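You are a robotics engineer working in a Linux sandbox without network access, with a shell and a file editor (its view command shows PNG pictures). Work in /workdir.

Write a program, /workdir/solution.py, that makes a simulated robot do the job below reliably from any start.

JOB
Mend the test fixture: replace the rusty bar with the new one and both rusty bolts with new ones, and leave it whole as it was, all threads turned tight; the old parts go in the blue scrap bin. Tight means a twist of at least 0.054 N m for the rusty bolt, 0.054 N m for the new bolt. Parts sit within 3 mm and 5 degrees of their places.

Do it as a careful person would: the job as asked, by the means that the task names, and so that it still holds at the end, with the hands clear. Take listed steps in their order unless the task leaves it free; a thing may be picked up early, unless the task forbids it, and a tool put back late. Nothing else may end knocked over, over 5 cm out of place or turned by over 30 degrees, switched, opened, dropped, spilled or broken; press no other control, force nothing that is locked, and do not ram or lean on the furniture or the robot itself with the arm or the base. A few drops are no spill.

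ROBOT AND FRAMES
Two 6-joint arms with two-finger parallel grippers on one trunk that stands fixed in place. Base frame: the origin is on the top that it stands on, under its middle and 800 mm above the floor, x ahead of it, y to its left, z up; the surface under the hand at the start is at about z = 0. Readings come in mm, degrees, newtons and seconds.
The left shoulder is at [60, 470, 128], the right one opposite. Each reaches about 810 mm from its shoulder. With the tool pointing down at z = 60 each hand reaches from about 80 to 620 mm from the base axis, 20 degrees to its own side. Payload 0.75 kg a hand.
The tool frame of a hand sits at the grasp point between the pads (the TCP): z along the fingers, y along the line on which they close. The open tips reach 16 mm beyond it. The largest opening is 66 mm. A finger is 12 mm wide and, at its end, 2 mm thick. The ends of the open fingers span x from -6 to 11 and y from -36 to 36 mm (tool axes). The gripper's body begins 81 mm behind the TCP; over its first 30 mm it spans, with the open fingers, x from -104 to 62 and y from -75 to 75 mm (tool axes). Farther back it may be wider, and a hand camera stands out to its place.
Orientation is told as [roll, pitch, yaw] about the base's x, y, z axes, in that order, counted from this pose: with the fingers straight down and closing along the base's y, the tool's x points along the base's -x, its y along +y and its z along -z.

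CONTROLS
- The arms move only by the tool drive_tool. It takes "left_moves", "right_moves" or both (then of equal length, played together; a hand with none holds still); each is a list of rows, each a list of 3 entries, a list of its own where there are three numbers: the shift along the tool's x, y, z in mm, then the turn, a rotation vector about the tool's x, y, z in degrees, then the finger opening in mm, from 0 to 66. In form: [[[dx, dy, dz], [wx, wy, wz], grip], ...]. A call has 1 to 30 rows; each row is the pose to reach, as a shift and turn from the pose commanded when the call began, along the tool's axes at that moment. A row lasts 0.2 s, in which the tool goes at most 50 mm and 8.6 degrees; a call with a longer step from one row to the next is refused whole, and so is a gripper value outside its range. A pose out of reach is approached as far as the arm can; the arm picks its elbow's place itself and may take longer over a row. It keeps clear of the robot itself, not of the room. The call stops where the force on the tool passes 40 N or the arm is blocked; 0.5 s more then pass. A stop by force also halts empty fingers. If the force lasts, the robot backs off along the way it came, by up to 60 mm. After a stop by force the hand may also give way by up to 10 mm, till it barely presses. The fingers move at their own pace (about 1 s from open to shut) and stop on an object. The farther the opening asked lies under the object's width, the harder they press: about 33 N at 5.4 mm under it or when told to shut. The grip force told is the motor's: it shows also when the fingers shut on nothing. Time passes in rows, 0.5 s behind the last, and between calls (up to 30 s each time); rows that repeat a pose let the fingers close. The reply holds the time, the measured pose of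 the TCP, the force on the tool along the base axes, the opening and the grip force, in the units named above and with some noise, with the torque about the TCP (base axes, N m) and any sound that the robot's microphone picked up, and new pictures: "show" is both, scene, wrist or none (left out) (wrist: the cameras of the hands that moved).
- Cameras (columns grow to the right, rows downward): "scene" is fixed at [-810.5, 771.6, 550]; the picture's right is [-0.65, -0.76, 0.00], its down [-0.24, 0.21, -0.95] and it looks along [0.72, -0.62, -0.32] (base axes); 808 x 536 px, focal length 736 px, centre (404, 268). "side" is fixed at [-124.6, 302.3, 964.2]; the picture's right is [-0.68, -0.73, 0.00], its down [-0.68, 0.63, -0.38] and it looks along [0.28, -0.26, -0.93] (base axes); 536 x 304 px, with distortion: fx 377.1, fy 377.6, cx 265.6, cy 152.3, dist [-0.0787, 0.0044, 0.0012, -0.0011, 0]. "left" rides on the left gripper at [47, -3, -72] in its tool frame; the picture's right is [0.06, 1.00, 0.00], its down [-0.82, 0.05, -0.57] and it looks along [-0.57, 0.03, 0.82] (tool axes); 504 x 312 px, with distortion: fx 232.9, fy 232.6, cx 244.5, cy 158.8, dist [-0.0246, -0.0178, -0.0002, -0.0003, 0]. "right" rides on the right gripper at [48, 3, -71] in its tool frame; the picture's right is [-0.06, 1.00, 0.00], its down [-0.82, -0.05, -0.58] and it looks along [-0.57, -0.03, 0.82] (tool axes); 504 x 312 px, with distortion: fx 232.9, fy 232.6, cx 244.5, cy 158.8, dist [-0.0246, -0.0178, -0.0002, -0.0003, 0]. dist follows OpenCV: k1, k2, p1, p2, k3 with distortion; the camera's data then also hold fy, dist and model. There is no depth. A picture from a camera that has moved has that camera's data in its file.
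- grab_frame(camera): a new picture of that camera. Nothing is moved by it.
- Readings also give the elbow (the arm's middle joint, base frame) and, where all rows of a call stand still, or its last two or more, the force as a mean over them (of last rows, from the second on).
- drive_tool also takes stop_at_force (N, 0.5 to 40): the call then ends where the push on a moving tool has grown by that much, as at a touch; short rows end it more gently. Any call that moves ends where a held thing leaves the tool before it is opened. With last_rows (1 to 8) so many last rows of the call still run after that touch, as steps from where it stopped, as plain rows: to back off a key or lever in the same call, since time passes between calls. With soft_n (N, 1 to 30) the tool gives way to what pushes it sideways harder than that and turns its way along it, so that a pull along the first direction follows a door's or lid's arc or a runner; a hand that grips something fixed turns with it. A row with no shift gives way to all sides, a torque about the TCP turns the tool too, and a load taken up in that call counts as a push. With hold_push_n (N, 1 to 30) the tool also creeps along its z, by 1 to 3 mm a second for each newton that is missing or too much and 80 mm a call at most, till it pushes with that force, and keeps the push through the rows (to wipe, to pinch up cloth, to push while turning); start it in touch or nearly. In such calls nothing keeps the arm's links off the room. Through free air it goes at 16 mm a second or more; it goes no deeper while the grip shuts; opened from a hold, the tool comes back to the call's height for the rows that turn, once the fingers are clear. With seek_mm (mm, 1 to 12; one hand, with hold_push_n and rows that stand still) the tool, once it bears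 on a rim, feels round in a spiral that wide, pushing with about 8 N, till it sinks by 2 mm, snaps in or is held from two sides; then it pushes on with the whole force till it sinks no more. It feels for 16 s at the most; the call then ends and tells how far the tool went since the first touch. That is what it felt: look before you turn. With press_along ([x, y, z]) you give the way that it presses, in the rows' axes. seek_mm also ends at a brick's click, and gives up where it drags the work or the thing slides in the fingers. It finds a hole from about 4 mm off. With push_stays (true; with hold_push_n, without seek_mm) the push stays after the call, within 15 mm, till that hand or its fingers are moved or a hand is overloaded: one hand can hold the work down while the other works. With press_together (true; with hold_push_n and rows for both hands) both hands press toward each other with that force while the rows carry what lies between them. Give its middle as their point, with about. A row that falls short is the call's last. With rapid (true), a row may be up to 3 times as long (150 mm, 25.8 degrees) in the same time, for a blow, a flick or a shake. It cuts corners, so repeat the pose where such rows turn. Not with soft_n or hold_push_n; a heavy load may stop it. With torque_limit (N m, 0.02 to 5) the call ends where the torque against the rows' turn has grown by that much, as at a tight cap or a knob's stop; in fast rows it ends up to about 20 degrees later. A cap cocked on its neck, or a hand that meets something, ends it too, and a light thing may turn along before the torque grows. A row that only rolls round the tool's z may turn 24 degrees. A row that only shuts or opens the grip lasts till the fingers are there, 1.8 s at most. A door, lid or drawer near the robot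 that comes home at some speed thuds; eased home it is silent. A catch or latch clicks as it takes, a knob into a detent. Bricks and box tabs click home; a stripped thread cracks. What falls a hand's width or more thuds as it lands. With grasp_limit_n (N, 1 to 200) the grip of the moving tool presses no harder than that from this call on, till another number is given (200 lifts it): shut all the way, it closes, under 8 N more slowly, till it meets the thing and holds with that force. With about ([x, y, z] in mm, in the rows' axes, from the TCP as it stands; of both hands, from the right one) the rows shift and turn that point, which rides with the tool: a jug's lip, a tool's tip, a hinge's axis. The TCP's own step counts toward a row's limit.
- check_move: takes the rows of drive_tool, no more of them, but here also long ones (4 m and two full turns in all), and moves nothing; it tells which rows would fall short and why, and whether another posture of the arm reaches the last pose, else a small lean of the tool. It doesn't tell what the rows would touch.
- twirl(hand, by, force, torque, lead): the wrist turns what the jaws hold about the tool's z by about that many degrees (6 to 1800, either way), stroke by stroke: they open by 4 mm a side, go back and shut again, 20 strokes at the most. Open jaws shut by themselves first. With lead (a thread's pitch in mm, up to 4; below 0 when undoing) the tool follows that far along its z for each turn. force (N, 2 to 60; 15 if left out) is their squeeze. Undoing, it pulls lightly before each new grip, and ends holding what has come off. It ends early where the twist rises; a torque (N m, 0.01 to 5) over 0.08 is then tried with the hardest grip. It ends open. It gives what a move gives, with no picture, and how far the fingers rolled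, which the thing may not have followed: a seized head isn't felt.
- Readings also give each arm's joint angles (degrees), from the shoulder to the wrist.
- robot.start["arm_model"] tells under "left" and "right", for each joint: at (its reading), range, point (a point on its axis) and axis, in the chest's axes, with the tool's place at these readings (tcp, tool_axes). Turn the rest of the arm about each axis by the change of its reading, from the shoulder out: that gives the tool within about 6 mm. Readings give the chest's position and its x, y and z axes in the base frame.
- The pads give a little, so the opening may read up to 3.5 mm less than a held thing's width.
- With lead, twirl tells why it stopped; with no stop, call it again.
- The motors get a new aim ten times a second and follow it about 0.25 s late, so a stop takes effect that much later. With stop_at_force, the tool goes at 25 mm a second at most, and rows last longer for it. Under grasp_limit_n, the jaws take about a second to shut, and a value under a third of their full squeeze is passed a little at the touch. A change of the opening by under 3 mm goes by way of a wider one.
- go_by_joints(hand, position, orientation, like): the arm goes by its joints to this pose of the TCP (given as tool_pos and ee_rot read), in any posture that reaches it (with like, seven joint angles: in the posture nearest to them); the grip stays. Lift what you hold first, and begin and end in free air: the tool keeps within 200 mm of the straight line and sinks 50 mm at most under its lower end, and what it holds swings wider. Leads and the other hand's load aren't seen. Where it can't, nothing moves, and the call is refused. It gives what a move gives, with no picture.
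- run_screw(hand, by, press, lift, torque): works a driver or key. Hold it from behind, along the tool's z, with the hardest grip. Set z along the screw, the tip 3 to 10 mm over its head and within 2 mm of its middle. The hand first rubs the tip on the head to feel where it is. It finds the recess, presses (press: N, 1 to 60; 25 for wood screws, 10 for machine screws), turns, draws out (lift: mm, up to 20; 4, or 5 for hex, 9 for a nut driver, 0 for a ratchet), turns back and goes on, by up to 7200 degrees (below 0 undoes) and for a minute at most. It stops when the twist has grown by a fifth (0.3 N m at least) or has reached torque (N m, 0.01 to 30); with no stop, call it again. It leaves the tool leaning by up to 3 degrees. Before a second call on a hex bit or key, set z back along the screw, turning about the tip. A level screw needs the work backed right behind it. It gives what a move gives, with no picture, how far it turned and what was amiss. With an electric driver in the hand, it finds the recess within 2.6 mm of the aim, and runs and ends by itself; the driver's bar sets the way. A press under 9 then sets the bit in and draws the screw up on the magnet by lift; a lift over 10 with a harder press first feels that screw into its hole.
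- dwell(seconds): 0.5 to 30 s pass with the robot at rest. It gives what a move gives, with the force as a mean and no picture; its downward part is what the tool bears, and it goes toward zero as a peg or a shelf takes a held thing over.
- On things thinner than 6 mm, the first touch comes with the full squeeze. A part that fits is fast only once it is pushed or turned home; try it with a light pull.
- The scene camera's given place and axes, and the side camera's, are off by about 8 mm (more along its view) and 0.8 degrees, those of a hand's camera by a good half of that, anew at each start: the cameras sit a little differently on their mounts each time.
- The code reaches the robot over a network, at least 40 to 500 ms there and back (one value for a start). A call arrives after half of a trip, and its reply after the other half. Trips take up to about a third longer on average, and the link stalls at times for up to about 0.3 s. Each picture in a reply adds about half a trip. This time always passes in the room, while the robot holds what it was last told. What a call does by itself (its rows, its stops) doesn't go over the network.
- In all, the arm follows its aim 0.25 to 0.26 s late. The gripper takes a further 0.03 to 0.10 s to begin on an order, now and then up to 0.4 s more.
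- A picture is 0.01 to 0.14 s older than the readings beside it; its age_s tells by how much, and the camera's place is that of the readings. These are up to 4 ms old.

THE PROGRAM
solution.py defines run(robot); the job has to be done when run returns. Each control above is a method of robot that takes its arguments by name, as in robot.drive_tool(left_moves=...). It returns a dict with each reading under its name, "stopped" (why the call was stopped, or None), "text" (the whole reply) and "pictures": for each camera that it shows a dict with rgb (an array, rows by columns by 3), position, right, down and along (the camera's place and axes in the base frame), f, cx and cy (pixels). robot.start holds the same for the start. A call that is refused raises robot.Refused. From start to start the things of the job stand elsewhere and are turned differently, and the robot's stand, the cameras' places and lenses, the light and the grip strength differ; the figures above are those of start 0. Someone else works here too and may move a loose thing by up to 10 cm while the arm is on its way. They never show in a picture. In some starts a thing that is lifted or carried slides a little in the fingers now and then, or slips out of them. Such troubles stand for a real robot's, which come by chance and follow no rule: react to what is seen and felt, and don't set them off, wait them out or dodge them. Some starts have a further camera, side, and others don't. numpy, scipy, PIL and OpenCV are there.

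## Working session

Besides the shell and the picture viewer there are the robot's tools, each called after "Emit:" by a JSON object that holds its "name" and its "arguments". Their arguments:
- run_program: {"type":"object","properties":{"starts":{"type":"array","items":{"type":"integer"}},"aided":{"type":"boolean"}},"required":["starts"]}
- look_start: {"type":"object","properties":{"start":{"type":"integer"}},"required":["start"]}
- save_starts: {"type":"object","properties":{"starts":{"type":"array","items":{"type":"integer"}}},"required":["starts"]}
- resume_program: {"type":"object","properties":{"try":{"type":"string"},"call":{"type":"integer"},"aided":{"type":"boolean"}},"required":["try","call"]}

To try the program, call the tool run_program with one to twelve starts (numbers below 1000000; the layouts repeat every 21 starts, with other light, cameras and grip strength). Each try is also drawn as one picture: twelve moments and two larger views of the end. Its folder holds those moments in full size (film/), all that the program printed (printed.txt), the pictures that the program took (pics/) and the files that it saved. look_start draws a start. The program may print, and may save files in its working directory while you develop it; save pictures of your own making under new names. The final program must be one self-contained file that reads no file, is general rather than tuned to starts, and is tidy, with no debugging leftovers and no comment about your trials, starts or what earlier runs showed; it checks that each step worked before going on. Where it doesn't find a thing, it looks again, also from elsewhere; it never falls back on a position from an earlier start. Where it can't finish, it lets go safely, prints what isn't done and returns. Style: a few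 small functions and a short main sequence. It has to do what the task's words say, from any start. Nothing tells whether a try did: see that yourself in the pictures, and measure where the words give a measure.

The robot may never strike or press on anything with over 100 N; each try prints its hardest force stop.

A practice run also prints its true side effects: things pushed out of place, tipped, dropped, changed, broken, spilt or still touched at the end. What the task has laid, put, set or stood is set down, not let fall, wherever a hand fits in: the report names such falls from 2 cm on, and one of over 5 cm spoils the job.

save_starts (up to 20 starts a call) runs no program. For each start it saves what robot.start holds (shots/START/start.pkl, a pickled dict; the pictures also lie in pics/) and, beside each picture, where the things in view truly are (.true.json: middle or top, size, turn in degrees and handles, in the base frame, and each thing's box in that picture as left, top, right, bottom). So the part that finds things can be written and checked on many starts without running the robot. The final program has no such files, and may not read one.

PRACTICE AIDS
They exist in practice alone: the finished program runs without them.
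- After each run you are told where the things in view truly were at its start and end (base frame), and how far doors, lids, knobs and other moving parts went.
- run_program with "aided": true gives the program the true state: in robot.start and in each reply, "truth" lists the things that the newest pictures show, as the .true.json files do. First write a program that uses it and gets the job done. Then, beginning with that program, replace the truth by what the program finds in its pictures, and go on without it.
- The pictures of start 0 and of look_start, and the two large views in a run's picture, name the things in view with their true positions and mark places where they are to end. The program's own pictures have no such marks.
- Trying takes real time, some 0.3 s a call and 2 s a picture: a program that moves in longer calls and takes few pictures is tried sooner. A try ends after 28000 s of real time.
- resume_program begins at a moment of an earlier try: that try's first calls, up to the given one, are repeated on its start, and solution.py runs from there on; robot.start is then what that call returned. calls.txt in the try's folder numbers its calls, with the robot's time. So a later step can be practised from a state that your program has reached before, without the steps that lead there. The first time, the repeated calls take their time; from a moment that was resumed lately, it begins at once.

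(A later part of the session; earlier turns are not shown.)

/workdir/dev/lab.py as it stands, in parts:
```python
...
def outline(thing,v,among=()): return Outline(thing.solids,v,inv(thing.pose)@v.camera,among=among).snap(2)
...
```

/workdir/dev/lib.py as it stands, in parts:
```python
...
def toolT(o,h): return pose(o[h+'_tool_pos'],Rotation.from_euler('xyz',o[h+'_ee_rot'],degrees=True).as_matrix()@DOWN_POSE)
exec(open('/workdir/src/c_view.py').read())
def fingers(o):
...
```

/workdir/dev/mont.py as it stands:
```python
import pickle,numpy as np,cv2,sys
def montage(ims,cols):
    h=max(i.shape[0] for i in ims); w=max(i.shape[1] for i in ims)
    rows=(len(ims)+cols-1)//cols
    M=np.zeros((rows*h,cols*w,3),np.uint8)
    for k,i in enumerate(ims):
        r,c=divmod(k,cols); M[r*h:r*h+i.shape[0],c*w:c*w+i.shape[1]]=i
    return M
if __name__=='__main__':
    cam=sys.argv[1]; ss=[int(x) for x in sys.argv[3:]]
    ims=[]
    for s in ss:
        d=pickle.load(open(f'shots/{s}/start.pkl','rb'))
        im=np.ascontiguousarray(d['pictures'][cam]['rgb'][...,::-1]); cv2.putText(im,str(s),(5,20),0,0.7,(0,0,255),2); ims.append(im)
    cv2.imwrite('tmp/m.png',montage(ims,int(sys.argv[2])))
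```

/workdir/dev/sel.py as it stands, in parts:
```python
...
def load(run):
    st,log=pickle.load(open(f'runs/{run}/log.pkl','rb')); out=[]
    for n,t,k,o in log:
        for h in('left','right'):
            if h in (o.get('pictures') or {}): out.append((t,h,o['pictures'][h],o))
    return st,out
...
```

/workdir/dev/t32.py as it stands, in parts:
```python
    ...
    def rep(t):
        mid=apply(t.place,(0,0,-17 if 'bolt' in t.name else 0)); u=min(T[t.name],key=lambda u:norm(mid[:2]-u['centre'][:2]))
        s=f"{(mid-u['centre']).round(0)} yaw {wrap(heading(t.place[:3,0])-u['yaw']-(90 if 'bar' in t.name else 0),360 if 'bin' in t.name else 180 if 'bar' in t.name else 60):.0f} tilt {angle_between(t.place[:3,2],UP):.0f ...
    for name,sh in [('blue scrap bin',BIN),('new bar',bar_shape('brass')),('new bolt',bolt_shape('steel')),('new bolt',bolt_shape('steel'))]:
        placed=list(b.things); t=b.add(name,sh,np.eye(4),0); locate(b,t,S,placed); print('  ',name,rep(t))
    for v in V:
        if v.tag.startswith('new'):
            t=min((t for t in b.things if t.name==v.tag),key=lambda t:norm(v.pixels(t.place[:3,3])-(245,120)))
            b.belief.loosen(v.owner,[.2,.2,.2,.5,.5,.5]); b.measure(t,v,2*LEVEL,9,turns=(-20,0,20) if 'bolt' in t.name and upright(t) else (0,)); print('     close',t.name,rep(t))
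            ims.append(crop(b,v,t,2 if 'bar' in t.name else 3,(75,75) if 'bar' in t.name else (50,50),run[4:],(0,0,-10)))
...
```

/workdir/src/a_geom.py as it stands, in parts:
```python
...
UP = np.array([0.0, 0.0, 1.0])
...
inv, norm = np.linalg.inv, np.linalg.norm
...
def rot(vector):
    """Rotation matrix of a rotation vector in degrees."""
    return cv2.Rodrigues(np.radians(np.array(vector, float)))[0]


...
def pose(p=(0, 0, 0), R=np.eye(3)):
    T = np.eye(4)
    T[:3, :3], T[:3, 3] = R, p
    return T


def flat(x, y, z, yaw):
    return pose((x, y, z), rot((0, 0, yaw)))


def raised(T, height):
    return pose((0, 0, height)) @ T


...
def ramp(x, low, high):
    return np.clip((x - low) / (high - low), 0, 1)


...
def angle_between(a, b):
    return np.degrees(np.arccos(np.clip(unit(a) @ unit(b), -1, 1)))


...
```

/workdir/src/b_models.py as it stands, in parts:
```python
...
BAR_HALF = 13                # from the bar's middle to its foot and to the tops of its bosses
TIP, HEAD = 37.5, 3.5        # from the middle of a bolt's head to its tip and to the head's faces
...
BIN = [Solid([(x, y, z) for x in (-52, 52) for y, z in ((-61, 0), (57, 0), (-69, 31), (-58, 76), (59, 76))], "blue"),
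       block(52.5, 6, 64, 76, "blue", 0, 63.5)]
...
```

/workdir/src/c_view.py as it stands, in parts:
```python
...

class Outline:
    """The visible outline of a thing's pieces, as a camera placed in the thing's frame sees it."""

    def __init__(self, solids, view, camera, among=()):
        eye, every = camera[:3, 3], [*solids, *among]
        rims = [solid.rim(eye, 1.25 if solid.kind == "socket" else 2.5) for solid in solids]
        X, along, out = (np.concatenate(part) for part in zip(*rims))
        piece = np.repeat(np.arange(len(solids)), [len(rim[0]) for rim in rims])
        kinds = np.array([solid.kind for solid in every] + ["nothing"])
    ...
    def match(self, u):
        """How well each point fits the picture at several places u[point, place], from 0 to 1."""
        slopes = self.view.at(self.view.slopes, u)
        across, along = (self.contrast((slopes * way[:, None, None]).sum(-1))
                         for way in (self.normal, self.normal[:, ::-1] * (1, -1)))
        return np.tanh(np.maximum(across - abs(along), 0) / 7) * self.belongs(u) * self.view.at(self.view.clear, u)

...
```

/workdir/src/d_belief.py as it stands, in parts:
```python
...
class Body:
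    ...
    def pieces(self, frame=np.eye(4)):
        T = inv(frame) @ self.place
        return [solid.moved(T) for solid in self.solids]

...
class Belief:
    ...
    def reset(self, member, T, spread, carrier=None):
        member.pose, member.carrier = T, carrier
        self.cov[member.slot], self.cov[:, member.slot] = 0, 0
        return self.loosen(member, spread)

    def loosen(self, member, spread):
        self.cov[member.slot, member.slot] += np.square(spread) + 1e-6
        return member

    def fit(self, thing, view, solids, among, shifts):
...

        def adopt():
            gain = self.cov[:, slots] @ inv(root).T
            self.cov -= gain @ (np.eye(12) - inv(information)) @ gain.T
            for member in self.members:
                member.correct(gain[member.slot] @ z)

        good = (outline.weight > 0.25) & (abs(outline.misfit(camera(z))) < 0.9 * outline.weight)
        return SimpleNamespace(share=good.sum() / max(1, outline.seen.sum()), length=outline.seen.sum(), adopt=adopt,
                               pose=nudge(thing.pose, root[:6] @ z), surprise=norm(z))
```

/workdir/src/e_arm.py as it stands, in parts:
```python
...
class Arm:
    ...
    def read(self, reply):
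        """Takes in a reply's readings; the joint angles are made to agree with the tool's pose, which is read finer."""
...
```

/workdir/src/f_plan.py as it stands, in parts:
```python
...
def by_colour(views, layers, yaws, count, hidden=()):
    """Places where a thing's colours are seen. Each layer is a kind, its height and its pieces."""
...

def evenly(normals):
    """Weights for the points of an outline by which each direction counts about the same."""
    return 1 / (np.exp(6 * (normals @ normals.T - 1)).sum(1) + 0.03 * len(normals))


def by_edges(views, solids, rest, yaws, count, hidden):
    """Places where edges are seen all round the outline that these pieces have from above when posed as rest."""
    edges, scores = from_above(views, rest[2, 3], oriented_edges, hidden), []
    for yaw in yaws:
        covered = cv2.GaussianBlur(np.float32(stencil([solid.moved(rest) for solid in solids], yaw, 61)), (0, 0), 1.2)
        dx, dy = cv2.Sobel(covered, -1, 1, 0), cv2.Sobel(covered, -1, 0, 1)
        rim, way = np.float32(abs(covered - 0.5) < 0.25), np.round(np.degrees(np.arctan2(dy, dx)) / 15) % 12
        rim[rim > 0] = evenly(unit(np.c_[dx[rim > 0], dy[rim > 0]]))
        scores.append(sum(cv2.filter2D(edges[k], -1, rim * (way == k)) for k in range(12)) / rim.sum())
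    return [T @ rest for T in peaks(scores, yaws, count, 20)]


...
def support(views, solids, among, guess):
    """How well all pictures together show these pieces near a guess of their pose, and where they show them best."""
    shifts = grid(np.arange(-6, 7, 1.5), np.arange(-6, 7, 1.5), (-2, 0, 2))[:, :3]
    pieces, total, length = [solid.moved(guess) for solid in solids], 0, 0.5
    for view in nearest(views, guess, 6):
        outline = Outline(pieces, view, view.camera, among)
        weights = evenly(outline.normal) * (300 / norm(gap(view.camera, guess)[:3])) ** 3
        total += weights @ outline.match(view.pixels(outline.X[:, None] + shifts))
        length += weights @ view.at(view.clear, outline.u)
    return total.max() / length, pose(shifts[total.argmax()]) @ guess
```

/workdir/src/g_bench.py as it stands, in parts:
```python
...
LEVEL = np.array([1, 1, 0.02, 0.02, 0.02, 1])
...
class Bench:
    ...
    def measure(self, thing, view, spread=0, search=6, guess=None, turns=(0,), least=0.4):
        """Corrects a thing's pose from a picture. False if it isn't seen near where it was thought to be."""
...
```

View /workdir/tmp/m.png

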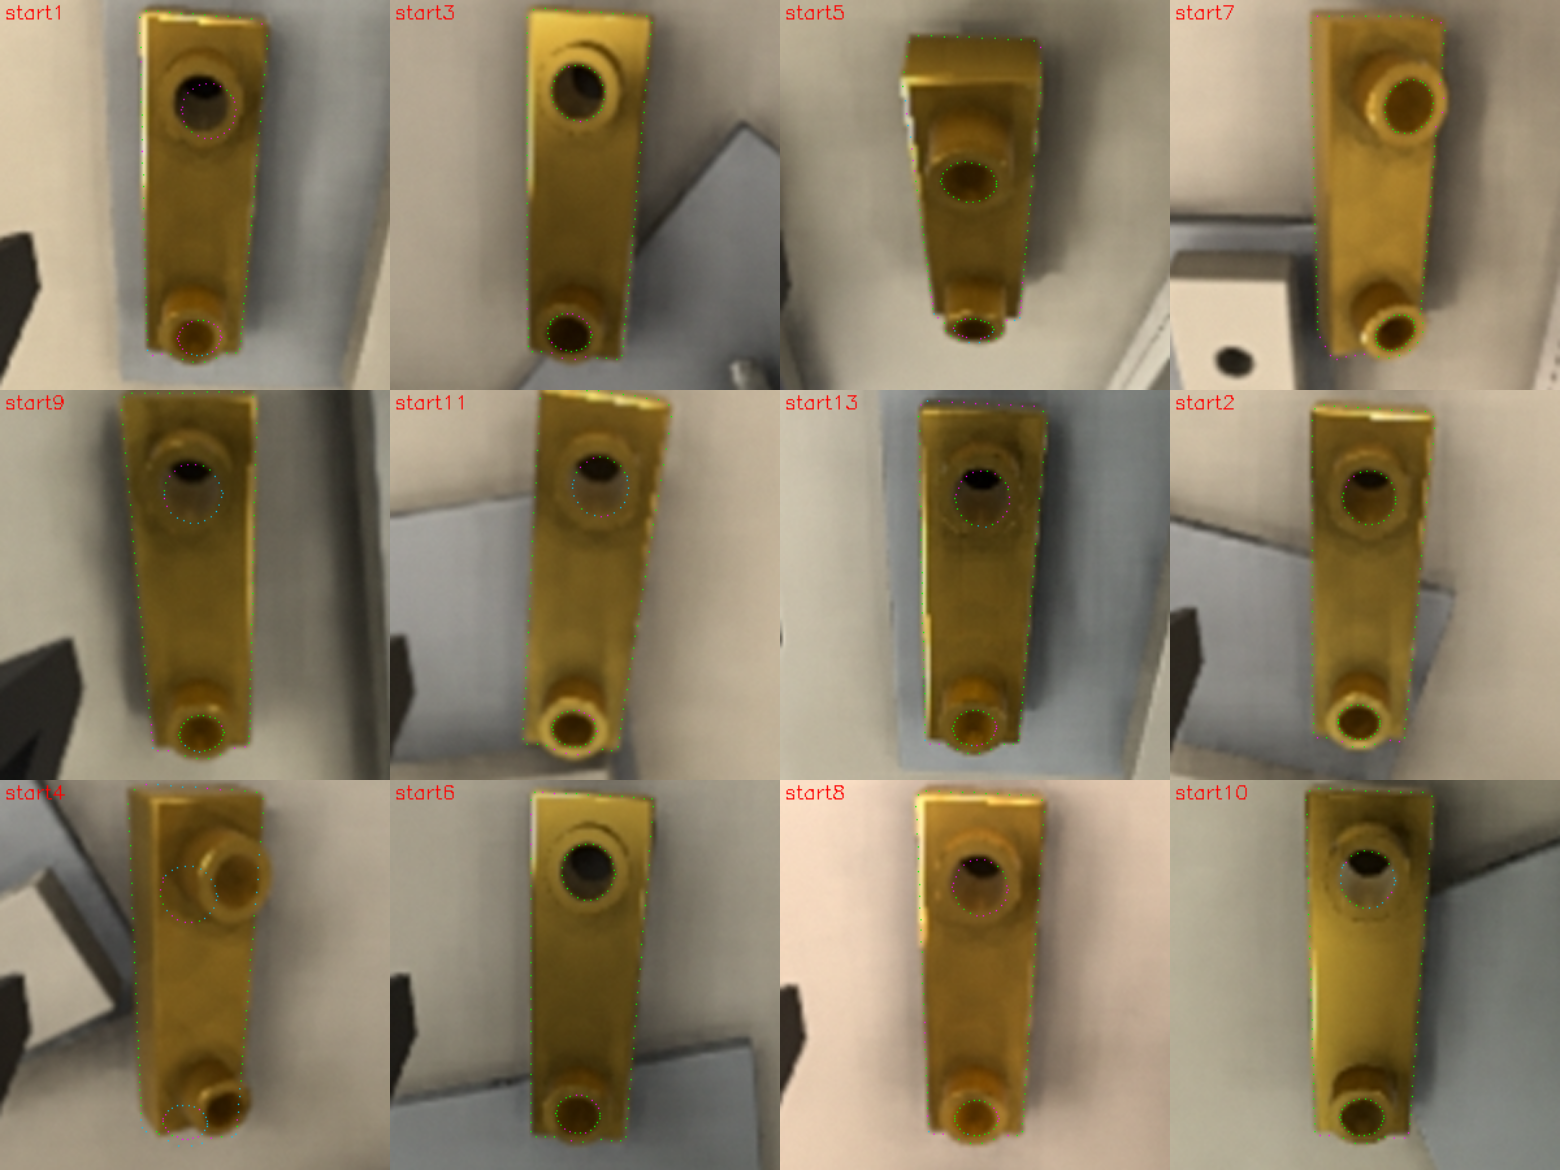

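```bash
cd /workdir && cat > src/g_find.py <<'E'
# ---------------------------------------------------------------- finding things

STANDING = flat(0, 0, TIP, 0)
LYING = pose((0, 0, 8.6), rot((0, -96, 0)))


def upright(place):
    return place[2, 2] > 0.8


def likely_places(thing, views, hidden):
    """Guesses of a loose thing's pose from the plan of the bench."""
    kind, half_turn = thing.solids[0].kind, np.arange(0, 180, 10)
    if "bin" in thing.name:
        return [T @ flat(0, 0, 0, yaw) for T in by_colour(views, [(kind, 60, BIN)], half_turn, 1) for yaw in (0, 180)]
    if "bar" in thing.name:
        return [T @ pose((0, 0, BAR_HALF + lift), rot((0, roll, 0)))
                for T in by_colour(views, [(kind, 18, thing.solids[:1])], half_turn, 2, hidden)
                for lift, roll in ((0, 0), (4, 0), (8, 0), (5, -22), (5, 22))]
    return (by_edges(views, thing.solids, STANDING, (0, 30), 8, hidden)
            + by_edges(views, thing.solids, raised(STANDING, 8), (0, 30), 5, hidden)
            + by_edges(views, thing.solids, LYING, np.arange(0, 360, 15), 7, hidden))


def freedom(thing):
    """How far a loose thing's pose may be from a guess of it."""
    if "bin" in thing.name:
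        return 4 * LEVEL
    if "bar" in thing.name:
        return np.array([2, 2, 1.5, 2.5, 2.5, 3])
    return np.array([2, 2, 1, 0.2, 0.2, 8] if upright(thing.place) else [2, 2, 1, 6, 6, 6])


def locate(bench, thing, views, placed):
    """Finds a loose thing in the pictures of a survey, among the things that are placed already."""
    hidden = [piece for other in placed for piece in other.pieces()]

    def judged(guess):
        score, place = support(views, thing.solids, hidden, guess)
        blanks = sum(norm(place[:2, 3] - blank) < 20 for blank in bench.blanks)
        tilt = angle_between(place[:3, 2], UP)
        return score - 0.2 * ramp(place[0, 3], 240, 300) - 0.15 * blanks - 0.04 * ramp(tilt, 0, 25), place

    best = max(map(judged, likely_places(thing, views, hidden)), key=lambda option: option[0])
    turns = [(0, 0, 5), (6, 0, 0), (0, 9, 0), (0, 0, 2.5), (6, 0, 0), (0, 5, 0), (3, 0, 0)]
    for turn in turns if "bar" in thing.name else [(0, 0, 15), (0, 0, 7)] if upright(best[1]) else []:
        options = [judged(best[1] @ pose(R=rot(np.multiply(turn, way)))) for way in (-1, 1)]
        best = max([best, *options], key=lambda option: option[0])
    thing.pose = best[1]
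    bench.belief.reset(thing, thing.pose, freedom(thing))
    return best[0]
E
python - <<'E'
def sub(f,a,b,n=1):
    s=open(f).read(); assert a in s,(f,a); open(f,'w').write(s.replace(a,b) if n==0 else s.replace(a,b,n))
sub('src/f_plan.py','for solid in solids], 0, 0.5','for solid in solids], 0, 3')
s=open('src/f_plan.py').read(); i=s.index('def evenly'); j=s.index('def by_edges'); ev=s[i:j]; open('src/f_plan.py','w').write(s[:i]+s[j:])
sub('src/c_view.py','class Outline:',ev+'class Outline:')
sub('src/d_belief.py','''        return SimpleNamespace(share=good.sum() / max(1, outline.seen.sum()), length=outline.seen.sum(), adopt=adopt,
''','''        counts = evenly(outline.normal) * outline.seen
        return SimpleNamespace(share=counts @ good / (counts.sum() + 0.2), length=outline.seen.sum(), adopt=adopt,
''')
sub('dev/t32.py',"locate(b,t,S,placed); print('  ',name,rep(t))","sc=locate(b,t,S,placed); print(f'   {name} {sc:.2f}',rep(t))")
sub('dev/t32.py',"b.measure(t,v,2*LEVEL,9,turns=(-20,0,20) if 'bolt' in t.name and upright(t) else (0,)); print('     close',t.name,rep(t))","b.measure(t,v,freedom(t),9); print('     close',t.name,rep(t))")
sub('dev/t32.py',"        if v.tag.startswith('new'):","        if v.tag=='inspect': b.belief.loosen(v.owner,[.2,.2,.2,.5,.5,.5]); b.measure(b.fixture,v); print('     inspect',REC.pop())\n        if v.tag.startswith('new'):")
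E
cd dev; (python t32.py 0 > ../tmp/o0.txt 2>&1 &  python t32.py 1 > ../tmp/o1.txt 2>&1; wait); cat ../tmp/o0.txt ../tmp/o1.txt | sed 's/new //; s/blue scrap //' | awk '/^0/{printf "\n%s\n",$0;next}{gsub(/  +/," "); printf "%s |",$0; if(++n%4==0)printf "\n"}'
```

```text
014_start1
 bin 0.61 [ -1. 0. -40.] yaw 3 tilt 0/0  | bar 0.62 [-2. 3. -2.] yaw -0 tilt 0/0  | bolt 0.63 [-2. 4. -2.] yaw 27 tilt 0/0  | bolt 0.59 [-2. 5. 0.] yaw 29 tilt 0/0  |
 inspect 0.83/209/0.7 | inspect 0.73/221/0.9 | close bar [-1. 2. -5.] yaw -0 tilt 4/0 0.75/138/1.9 | close bar [-2. 2. -3.] yaw -0 tilt 2/0 0.84/139/1.5 |
 close bolt [-1. 3. -1.] yaw 27 tilt 0/0 0.77/45/1.6 | close bolt [-1. 2. -2.] yaw -30 tilt 0/0 0.86/43/1.3 | close bolt [-2. 5. -2.] yaw -29 tilt 0/0 0.87/46/2.2 | close bolt [-2. 3. -2.] yaw -29 tilt 0/0 0.85/44/1.3 |

014_start3
 bin 0.45 [ -0. -4. -40.] yaw 2 tilt 0/0  | bar 0.53 [-2. 2. -3.] yaw -3 tilt 5/8  | bolt 0.46 [-1. 2. -2.] yaw -28 tilt 0/0  | bolt 0.45 [ 0. -0. -2.] yaw -27 tilt 0/0  |
 inspect 0.87/212/0.7 | inspect 0.69/221/1.5 | close bar [-1. -0. -5.] yaw 0 tilt 9/8 0.84/137/2.1 | close bar [-1. 1. -3.] yaw 0 tilt 8/8 0.82/144/1.7 |
 close bolt [ 0. -1. -2.] yaw 29 tilt 0/0 0.85/42/1.3 | close bolt [-1. -0. -3.] yaw 30 tilt 0/0 0.85/42/1.6 | close bolt [-1. 1. -2.] yaw -29 tilt 0/0 0.70/45/1.0 | close bolt [-1. -1. -2.] yaw -29 tilt 0/0 0.80/42/0.7 |

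015_start5
 bin 0.67 [ -2. -2. -40.] yaw 1 tilt 0/0  | bar 0.65 [-0. -0. -2.] yaw 0 tilt 0/0  | bolt 0.57 [-1. 0. -2.] yaw 27 tilt 0/0  | bolt 0.43 [-1. 2. -2.] yaw -28 tilt 0/0  |
 inspect 0.83/212/0.6 | inspect 0.71/221/0.8 | close bar [-1. -3. -3.] yaw 1 tilt 2/0 0.81/129/1.2 | close bar [-1. -1. -1.] yaw 1 tilt 1/0 0.75/110/1.6 |
 close bolt [-2. -1. -2.] yaw -28 tilt 0/0 0.89/41/2.0 | close bolt [-2. -0. -2.] yaw -30 tilt 0/0 0.82/44/0.6 | close bolt [-1. -2. -2.] yaw 29 tilt 0/0 0.84/41/1.5 | close bolt [-0. -2. -2.] yaw -28 tilt 0/0 0.83/40/0.9 |

015_start7
 bin 0.61 [ 0. -4. -40.] yaw 2 tilt 0/0  | bar 0.57 [ 4. -2. -3.] yaw -2 tilt 22/22  | bolt 0.54 [ 2. 0. -4.] yaw 25 tilt 0/0  | bolt 0.51 [4. 0. 0.] yaw -25 tilt 0/0  |
 inspect 0.85/210/0.7 | inspect 0.69/222/0.8 | close bar [ 3. -3. -7.] yaw -2 tilt 21/22 0.88/134/2.3 | close bar [ 2. -2. -4.] yaw -2 tilt 21/22 0.85/138/1.7 |
 close bolt [ 2. -2. -4.] yaw 28 tilt 0/0 0.87/45/1.5 | close bolt [ 1. -3. -3.] yaw -29 tilt 0/0 0.93/43/1.1 | close bolt [4. 0. 0.] yaw -25 tilt 0/0 0.00/0/0.0 |
015_start9
 bin 0.61 [ 0. 6. -40.] yaw 0 tilt 0/0  |
 bar 0.61 [ 2. 4. -2.] yaw -2 tilt 0/0  | bolt 0.63 [ 3. 6. -2.] yaw 29 tilt 0/0  | bolt 0.45 [ 4. 5. -2.] yaw -29 tilt 0/0  | inspect 0.81/209/0.7 |
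 inspect 0.73/202/1.2 | close bar [ 2. 5. -2.] yaw -1 tilt 3/0 0.76/140/0.8 | close bar [ 2. 5. -2.] yaw -1 tilt 2/0 0.69/138/0.6 | close bolt [ 1. 3. -2.] yaw 29 tilt 0/0 0.77/46/1.8 |
 close bolt [ 1. 5. -1.] yaw 28 tilt 0/0 0.69/44/1.5 | close bolt [ 5. 6. -2.] yaw -29 tilt 0/0 0.58/44/1.9 | close bolt [ 6. 3. -3.] yaw 29 tilt 0/0 0.76/42/1.6 |
015_start11
 bin 0.52 [ 2. -0. -40.] yaw 1 tilt 0/0  |
 bar 0.64 [-1. 3. -2.] yaw 0 tilt 0/0  | bolt 0.58 [ 2. 1. -2.] yaw -24 tilt 0/0  | bolt 0.40 [ 0. 2. -2.] yaw -27 tilt 0/0  | inspect 0.83/209/0.6 |
 inspect 0.74/220/0.9 | close bar [-0. 2. -6.] yaw -0 tilt 2/0 0.86/138/2.2 | close bar [-1. 2. -3.] yaw -0 tilt 1/0 0.73/142/1.8 | close bolt [ 2. 0. -2.] yaw -29 tilt 0/0 0.91/44/0.8 |
 close bolt [ 2. -1. -1.] yaw -30 tilt 0/0 0.86/44/1.2 | close bolt [ 0. 1. -2.] yaw 29 tilt 0/0 0.83/46/1.1 | close bolt [ 0. 2. -2.] yaw 30 tilt 0/0 0.74/45/0.9 |
015_start13
 bin 0.57 [ -2. -0. -42.] yaw 3 tilt 0/0  |
 bar 0.66 [-2. 2. -4.] yaw -0 tilt 0/0  | bolt 0.62 [ 0. 0. -2.] yaw -27 tilt 0/0  | bolt 0.43 [-162. -184. 2.] yaw -27 tilt 0/0  | inspect 0.86/210/0.6 |
 inspect 0.73/219/0.7 | close bar [-2. 0. -7.] yaw -0 tilt 4/0 0.81/131/2.1 | close bar [-2. 1. -4.] yaw -0 tilt 3/0 0.82/138/2.0 | close bolt [ 0. -2. -2.] yaw -30 tilt 0/0 0.94/43/1.2 |
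 close bolt [-1. 1. -2.] yaw 30 tilt 0/0 0.86/44/1.4 | close bolt [-0. -2. -2.] yaw -28 tilt 0/0 0.81/49/1.3 |
014_start2
 bin 0.52 [ 6. -2. -40.] yaw 1 tilt 0/0  | bar 0.68 [5. 3. 0.] yaw 0 tilt 3/0  |
 bolt 0.56 [4. 4. 0.] yaw 24 tilt 0/0  | bolt 0.55 [ 8. 0. -4.] yaw -28 tilt 0/0  | inspect 0.85/210/0.7 | inspect 0.75/221/0.7 |
 close bar [ 5. 2. -4.] yaw -0 tilt 3/0 0.87/140/2.3 | close bar [ 5. 2. -2.] yaw -0 tilt 2/0 0.92/139/1.1 | close bolt [ 4. 1. -0.] yaw -30 tilt 0/0 0.86/44/1.5 | close bolt [ 4. 1. -0.] yaw -28 tilt 0/0 0.93/43/1.2 |
 close bolt [ 6. 3. -4.] yaw 29 tilt 0/0 0.82/45/1.6 | close bolt [ 5. 2. -3.] yaw -30 tilt 0/0 0.88/46/1.9 |
014_start4
 bin 0.50 [ 0. 0. -40.] yaw -3 tilt 0/0  | bar 0.54 [-2. 4. -2.] yaw 2 tilt 26/28  |
 bolt 0.57 [-2. 3. -2.] yaw 28 tilt 0/0  | bolt 0.46 [ 0. 2. -2.] yaw -26 tilt 0/0  | inspect 0.88/212/0.6 | inspect 0.74/220/0.6 |
 close bar [-1. 2. -5.] yaw -1 tilt 28/28 0.81/141/2.0 | close bar [-1. 2. -4.] yaw -2 tilt 29/28 0.76/137/0.7 | close bolt [-1. 2. -2.] yaw 29 tilt 0/0 0.78/45/0.9 | close bolt [-1. 2. -2.] yaw 28 tilt 0/0 0.85/45/0.8 |
 close bolt [-0. 2. -1.] yaw 28 tilt 0/0 0.75/43/0.8 | close bolt [-0. 0. -2.] yaw -30 tilt 0/0 0.62/44/1.5 |
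015_start6
 bin 0.73 [ -0. 2. -40.] yaw 0 tilt 0/0  | bar 0.33 [-1. 4. -7.] yaw -3 tilt 0/6  |
 bolt 0.68 [0. 6. 0.] yaw 25 tilt 0/0  | bolt 0.52 [-0. 4. 2.] yaw -27 tilt 0/0  | inspect 0.78/210/1.9 | inspect 0.69/221/0.9 |
 close bar [-1. 4. -8.] yaw 1 tilt 8/6 0.90/140/2.5 | close bar [-0. 5. -5.] yaw 1 tilt 7/6 0.89/136/2.0 | close bolt [ 1. 3. -1.] yaw 27 tilt 0/0 0.52/45/1.7 | close bolt [ 0. 5. -1.] yaw 29 tilt 0/0 0.61/44/1.0 |
 close bolt [-0. 2. 1.] yaw -28 tilt 0/0 0.69/44/2.2 | close bolt [0. 1. 0.] yaw -29 tilt 0/0 0.74/44/0.9 |
015_start8
 bin 0.56 [ 0. -2. -40.] yaw 3 tilt 0/0  | bar 0.54 [ 0. 0. -2.] yaw 0 tilt 0/0  |
 bolt 0.60 [ 2. 0. -2.] yaw 27 tilt 0/0  | bolt 0.49 [-0. 0. -2.] yaw -30 tilt 0/0  | inspect 0.81/210/0.5 | inspect 0.71/218/1.1 |
 close bar [-1. -2. -5.] yaw 0 tilt 3/0 0.78/138/2.3 | close bar [-2. -1. -4.] yaw 0 tilt 3/0 0.85/139/1.0 | close bolt [-0. -1. -2.] yaw 27 tilt 0/0 0.62/43/1.1 | close bolt [-1. -2. -2.] yaw 26 tilt 0/0 0.68/43/0.9 |
 close bolt [ 2. 2. -2.] yaw 29 tilt 0/0 0.82/46/1.4 | close bolt [ 1. 0. -1.] yaw 30 tilt 0/0 0.89/46/1.5 |
015_start10
 bin 0.53 [ -7. 0. -40.] yaw -4 tilt 0/0  | bar 0.66 [ 0. 4. -2.] yaw -1 tilt 0/0  |
 bolt 0.64 [ 1. 3. -2.] yaw -30 tilt 0/0  | bolt 0.58 [ 0. 2. -2.] yaw 23 tilt 0/0  | inspect 0.83/210/0.9 | inspect 0.74/221/0.5 |
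 close bar [-1. 4. -3.] yaw -1 tilt 2/0 0.85/132/0.9 | close bar [-0. 4. -3.] yaw -1 tilt 2/0 0.78/140/0.3 | close bolt [ 1. 1. -2.] yaw 28 tilt 0/0 0.88/43/1.1 | close bolt [ 2. 0. -3.] yaw -30 tilt 0/0 0.86/43/1.1 |
 close bolt [-0. 0. -1.] yaw 27 tilt 0/0 0.86/46/0.8 | close bolt [-1. 1. -1.] yaw 29 tilt 0/0 0.84/45/1.3 |
015_start12
 bin 0.52 [ 0. -4. -40.] yaw 4 tilt 0/0  | bar 0.60 [-2. 0. 0.] yaw 1 tilt 0/0  |
 bolt 0.63 [ 0. -2. -2.] yaw -29 tilt 0/0  | bolt 0.56 [-0. 1. -2.] yaw -24 tilt 0/0  | inspect 0.85/210/0.9 | inspect 0.76/220/0.7 |
```

```bash
cd /workdir && cat dev/e8.py && cat dev/t21.py && cd dev && python - <<'E'
from lab import *
import re,collections
C=collections.Counter(); ex={}
for d in sorted(glob.glob('/workdir/runs/*/log.pkl')):
    try: st,L=pickle.load(open(d,'rb'))
    except Exception as e: continue
    for l in L:
        o=l[-1]
        if not isinstance(o,dict) or 'text' not in o: continue
        for line in o['text'].split('\n'):
            if re.match(r'^(t:|left_|right_|chest|truth)',line): continue
            k=re.sub(r'[-\d.]+','#',line)[:90]; C[k]+=1; ex[k]=(line[:260],o.get('stopped'))
for k,n in C.most_common(30): print(n,ex[k])
E
```

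```text
for _n in 'pick scrap unscrew screw seat_bar insert wrench inspect'.split(): globals()[_n]=traced(globals()[_n])
stroke=traced(stroke,False)
def main(robot):
    b=Bench(robot); M=MOUNTS[tuple(robot.start['pictures']['scene']['position'].round(0).tolist())]; T={}
    for A in(b.left,b.right): A.mount=nudge(NOM[A.side],np.array(M[A.side]))
    TAG.append('survey'); b.park(b.right)
    for A in(b.left,b.right):
        for y in(300,220,140,60):
            b.travel(A,pose((130,y*A.sign,230),facing(-90*A.sign))); A.look()
    TAG.pop()
    for o in [robot.start]+[l[3] for l in LOG]:
        for t in o.get('truth',[]):
            if 'centre' in t: T.setdefault(t['name'],{})[tuple(np.round(np.array(t['centre'])/4))]=t
    def known(name,solids,spread,dz=0,z=None,dyaw=-90):
        out=[]
        for t in T[name].values():
            if all(norm(np.subtract(t['centre'][:2],o.pose[:2,3]))>8 for o in out):
                out.append(b.add(name,solids,flat(*t['centre'][:2],t['centre'][2]+dz if z is None else z,t['yaw']+dyaw),spread))
                if name=='new bar' and t['tilt']: b.belief.loosen(out[-1],[0,0,3,10,10,0])
        return out
    b.fixture,=known('test fixture',FIXTURE,3*LEVEL,z=0,dyaw=90); b.bar,=known('rusty bar',bar_shape('rust'),3*LEVEL,dyaw=90)
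    b.bin,=known('blue scrap bin',BIN,3*LEVEL,z=0,dyaw=0); known('spares board',BOARD,3*LEVEL,z=0,dyaw=90)
    bar,=known('new bar',bar_shape('brass'),3*LEVEL); new=known('new bolt',bolt_shape('steel'),[3,3,.5,.5,.5,8],17,dyaw=90)
    old=[b.add('rusty bolt',[post(10.5,-HEAD,HEAD,'hidden')],b.bar.pose@flat(0,y,16.5,0),0) for y in HOLES]
    for bolt,hole,x in zip(old,HOLES,(-24,24)):
        unscrew(b,bolt,hole); bolt.solids=bolt_shape('rust')
        scrap(b,bolt,lambda B:B@flat(x,-38,3+TIP,90))
    TAG.append('oldbar'); A=b.right; inspect(b,A); grasp=pose(R=facing(90))@pose(-PAD); A.grip=44
    b.travel(A,raised(b.bar.place@grasp,30)); measure_fixture(b,A.look()); A.go(b.bar.place@grasp,speed=60); old,b.bar=b.bar,None
    note(close_on(b,A,old)); A.go(raised(A.pose,30),speed=60); b.measure(old,A.look(),search=3); TAG.pop()
    scrap(b,old,lambda B:B@flat(0,5,3+BAR_HALF,0))
    inspect(b,b.right); inspect(b,b.left)
    pick(b,bar,[b.fixture.place@SEAT@flat(0,0,0,y) for y in(0,180)]); seat_bar(b,bar)
    for bolt,hole in zip(new,HOLES):
        pick(b,bolt,over_hole(b,hole)); insert(b,bolt,hole)
        bolt.solids=[post(10.5,-11,HEAD,'hidden')]; bolt.pose=b.bar.pose@flat(0,hole,24,0)
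    for bolt,hole in zip(new,HOLES): screw(b,bolt,hole)
    inspect(b,b.right); b.park(b.right)
from lab import *
for run in sys.argv[1:]:
    st,L=pickle.load(open(f'/workdir/runs/{run}/log.pkl','rb')); prev={h:st for h in('left','right')}
    for i,(name,tag,k,o) in enumerate(L):
        if name!='drive_tool': continue
        h='left' if 'left_moves' in k else 'right'
        if 'out of reach' in o['text']:
            print(run,i,len(k[h+'_moves']),[l[40:300] for l in o['text'].split('\n') if 'out of reach' in l],'\n  from',prev[h][h+'_tool_pos'],prev[h][h+'_joint angles'],'\n  to',o[h+'_tool_pos'],o[h+'_joint angles'],o['stopped'])
        prev[h]=o
print(st['arm_model']['left']['range'])
1017 ("right joints allow a turn about the tool's z of: [110.0, -230.0]", None)
565 ("left joints allow a turn about the tool's z of: [200.0, -150.0]", None)
408 ('taken', None)
6 ('stopped in row 10 (right hand): the held thing left the tool; the commanded pose is now the measured one', 'stopped in row 10 (right hand): the held thing left the tool; the commanded pose is now the measured one')
5 ('stopped in row 3 (right hand): the torque grew by the amount asked; the commanded pose is now the measured one', 'stopped in row 3 (right hand): the torque grew by the amount asked; the commanded pose is now the measured one')
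4 ('fingers rolled: -59.0', 'it turns too hard, or the strokes slip, at about 0.38 N m')
4 ('strokes: 4', 'it turns too hard, or the strokes slip, at about 0.38 N m')
3 ("left hand out of reach, approached as far as the arm can: row 2 (row 2: the arm would meet the robot's body; short by 8.0 mm and 1.0 degrees)", None)
2 ('left hand out of reach, approached as far as the arm can: row 1 (row 1: joint 6 at its end (1 is at the shoulder); short by 2.0 mm and 5.0 degrees)', None)
1 ('stopped: the force on the tool changed by as much as was asked; the commanded pose is now the measured one', 'the force on the tool changed by as much as was asked; the commanded pose is now the measured one')
1 ('stopped: the arm has no room for the strokes', 'the arm has no room for the strokes')
1 ('stopped: it turns too hard, or the strokes slip, at about 0.38 N m', 'it turns too hard, or the strokes slip, at about 0.38 N m')
```

```bash
cd /workdir && ls runs/013_start0 && grep -n -i -E "unscrew|screw|wrench|torque" runs/013_start0/out.txt | head -40; tail -30 runs/013_start0/out.txt
```

```text
calls.txt
film
film.png
fits.pkl
log.pkl
out.txt
pics
printed.txt
solution.py
1:  28.6   18 > unscrew rusty bolt -28
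7:  34.7   23 > wrench right -28 -60
17: 161.4   92 > unscrew rusty bolt 28
23: 169.8   98 > wrench right 28 -60
110: 485.2  281 > screw new bolt -28
121: 620.1  359 > wrench right -28 70
124: 630.2  365   ! ['wrench'] ['stopped in row 10 (right hand): the held thing left the tool; the commanded pose is now the measured one']
126: 633.3  367 > screw new bolt 28
132: 713.2  412   ! ['stroke'] ['stopped in row 8 (right hand): the torque grew by the amount asked; the commanded pose is now the measured one']
133: 714.3  413 > wrench right 28 70
134: 729.8  420   ! ['wrench'] ['stopped in row 3 (right hand): the torque grew by the amount asked; the commanded pose is now the measured one']
 485.2  281 > screw new bolt -28
 485.2  281 > inspect right
 495.3  285     fit test fixture 0.73/310 moved [-3.3 -1.8 -0.2  0.  -0.   1.6] at [118.6 -23.7   0.1] 92 0.1 ([118.0, -22.0, 27.0], -89.0, 0)
 495.3  285     fit new bar 0.91/67 moved [ 1.2 -0.3  0.5 -0.1  0.1  1.3] at [118.1 -20.2  66.2] 92 2.4 ([118.0, -21.0, 63.0], 91.0, 0)
 498.7  287     go [ 0.5  1.3  2.8  0.4 -0.   0.1] F [ 0.4 -1.4  0.3] Tz -0.01 op 65.3
 498.7  288     fit test fixture 0.69/232 moved [-0.1 -0.6  0.  -0.   0.   0. ] at [118.3 -23.2   0.1] 92 0.1 ([118.0, -22.0, 27.0], -89.0, 0)
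 498.7  288     fit new bar 0.73/60 moved [ 0.2 -0.3  0.8 -0.  -0.  -0.4] at [118.2 -20.7  65.9] 92 2.4 ([118.0, -21.0, 63.0], 91.0, 0)
 600.0  343   ! ['stroke'] ['stopped in row 1 (right hand): the held thing left the tool; the commanded pose is now the measured one']
 606.4  348   ! ['stroke'] ['stopped in row 1 (right hand): the held thing left the tool; the commanded pose is now the measured one']
 612.7  353   ! ['stroke'] ['stopped in row 1 (right hand): the held thing left the tool; the commanded pose is now the measured one']
 618.9  358   ! ['stroke'] ['stopped in row 1 (right hand): the held thing left the tool; the commanded pose is now the measured one']
 620.1  359 > wrench right -28 70
 621.5  360     go [ 0.  -0.3 -3.6 -0.3  0.   0.5] F [ 0.6  5.1 -0.9] Tz 0.0 op 30.0
 623.0  361     go [-1.1 -1.1 -2.7 -0.4  0.3  0.2] F [ 0.6  3.2 -2. ] Tz 0.01 op 30.0
 630.2  365   ! ['wrench'] ['stopped in row 10 (right hand): the held thing left the tool; the commanded pose is now the measured one']
 630.2  365     go [-5.2 -7.3 -1.9 -1.6  0.9 18.9] F [0.5 0.  1.5] Tz -0.02 op 0.1
 633.3  367 > screw new bolt 28
 633.3  367 > inspect right
 635.2  369     fit test fixture 0.60/309 moved [-5.9 -0.4 -3.9  0.1 -1.  -0.8] at [118.2 -23.5   0.1] 93 0.1 ([119.0, -11.0, 27.0], -88.0, 0)
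 635.2  369     fit new bar 0.91/67 moved [-5.2 -0.1  0.8  0.  -0.3 -0.3] at [118.3 -18.7  65.7] 93 2.5 ([119.0, -11.0, 63.0], 92.0, 0)
 639.1  372     fit test fixture 0.78/174 moved [-4.5 -1.3  1.1 -0.  -0.3  0. ] at [118.6 -24.4   0.1] 93 0.1 ([119.0, -11.0, 27.0], -88.0, 0)
 639.1  372     fit new bar 0.87/39 moved [-0.1 -0.4  1.  -0.   0.   0.3] at [118.2 -18.9  65.5] 92 2.6 ([119.0, -11.0, 63.0], 92.0, 0)
 713.2  412   ! ['stroke'] ['stopped in row 8 (right hand): the torque grew by the amount asked; the commanded pose is now the measured one']
 714.3  413 > wrench right 28 70
 729.8  420   ! ['wrench'] ['stopped in row 3 (right hand): the torque grew by the amount asked; the commanded pose is now the measured one']
 729.8  420     go [-6.8  1.   0.8 -0.1 -0.  64.3] F [-0.1 -3.8  0.5] Tz 0.04 op 17.4
 732.5  422     go [-0.3 -0.5 -3.9 -0.6  0.1  0.1] F [-0.2  1.5 -1.4] Tz 0.04 op 30.6
 732.5  422 > inspect right
 736.1  425     fit test fixture 0.65/311 moved [ 1.   1.   3.3 -0.2  0.6  0. ] at [118.2 -23.1   0.1] 92 0.1 ([119.0, -11.0, 27.0], -88.0, 0)
 736.1  425     fit new bar 0.96/67 moved [-0.2  0.1  0.3  0.  -0.  -0.7] at [118.3 -18.5  65.4] 92 2.6 ([119.0, -11.0, 63.0], 92.0, 0)
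```

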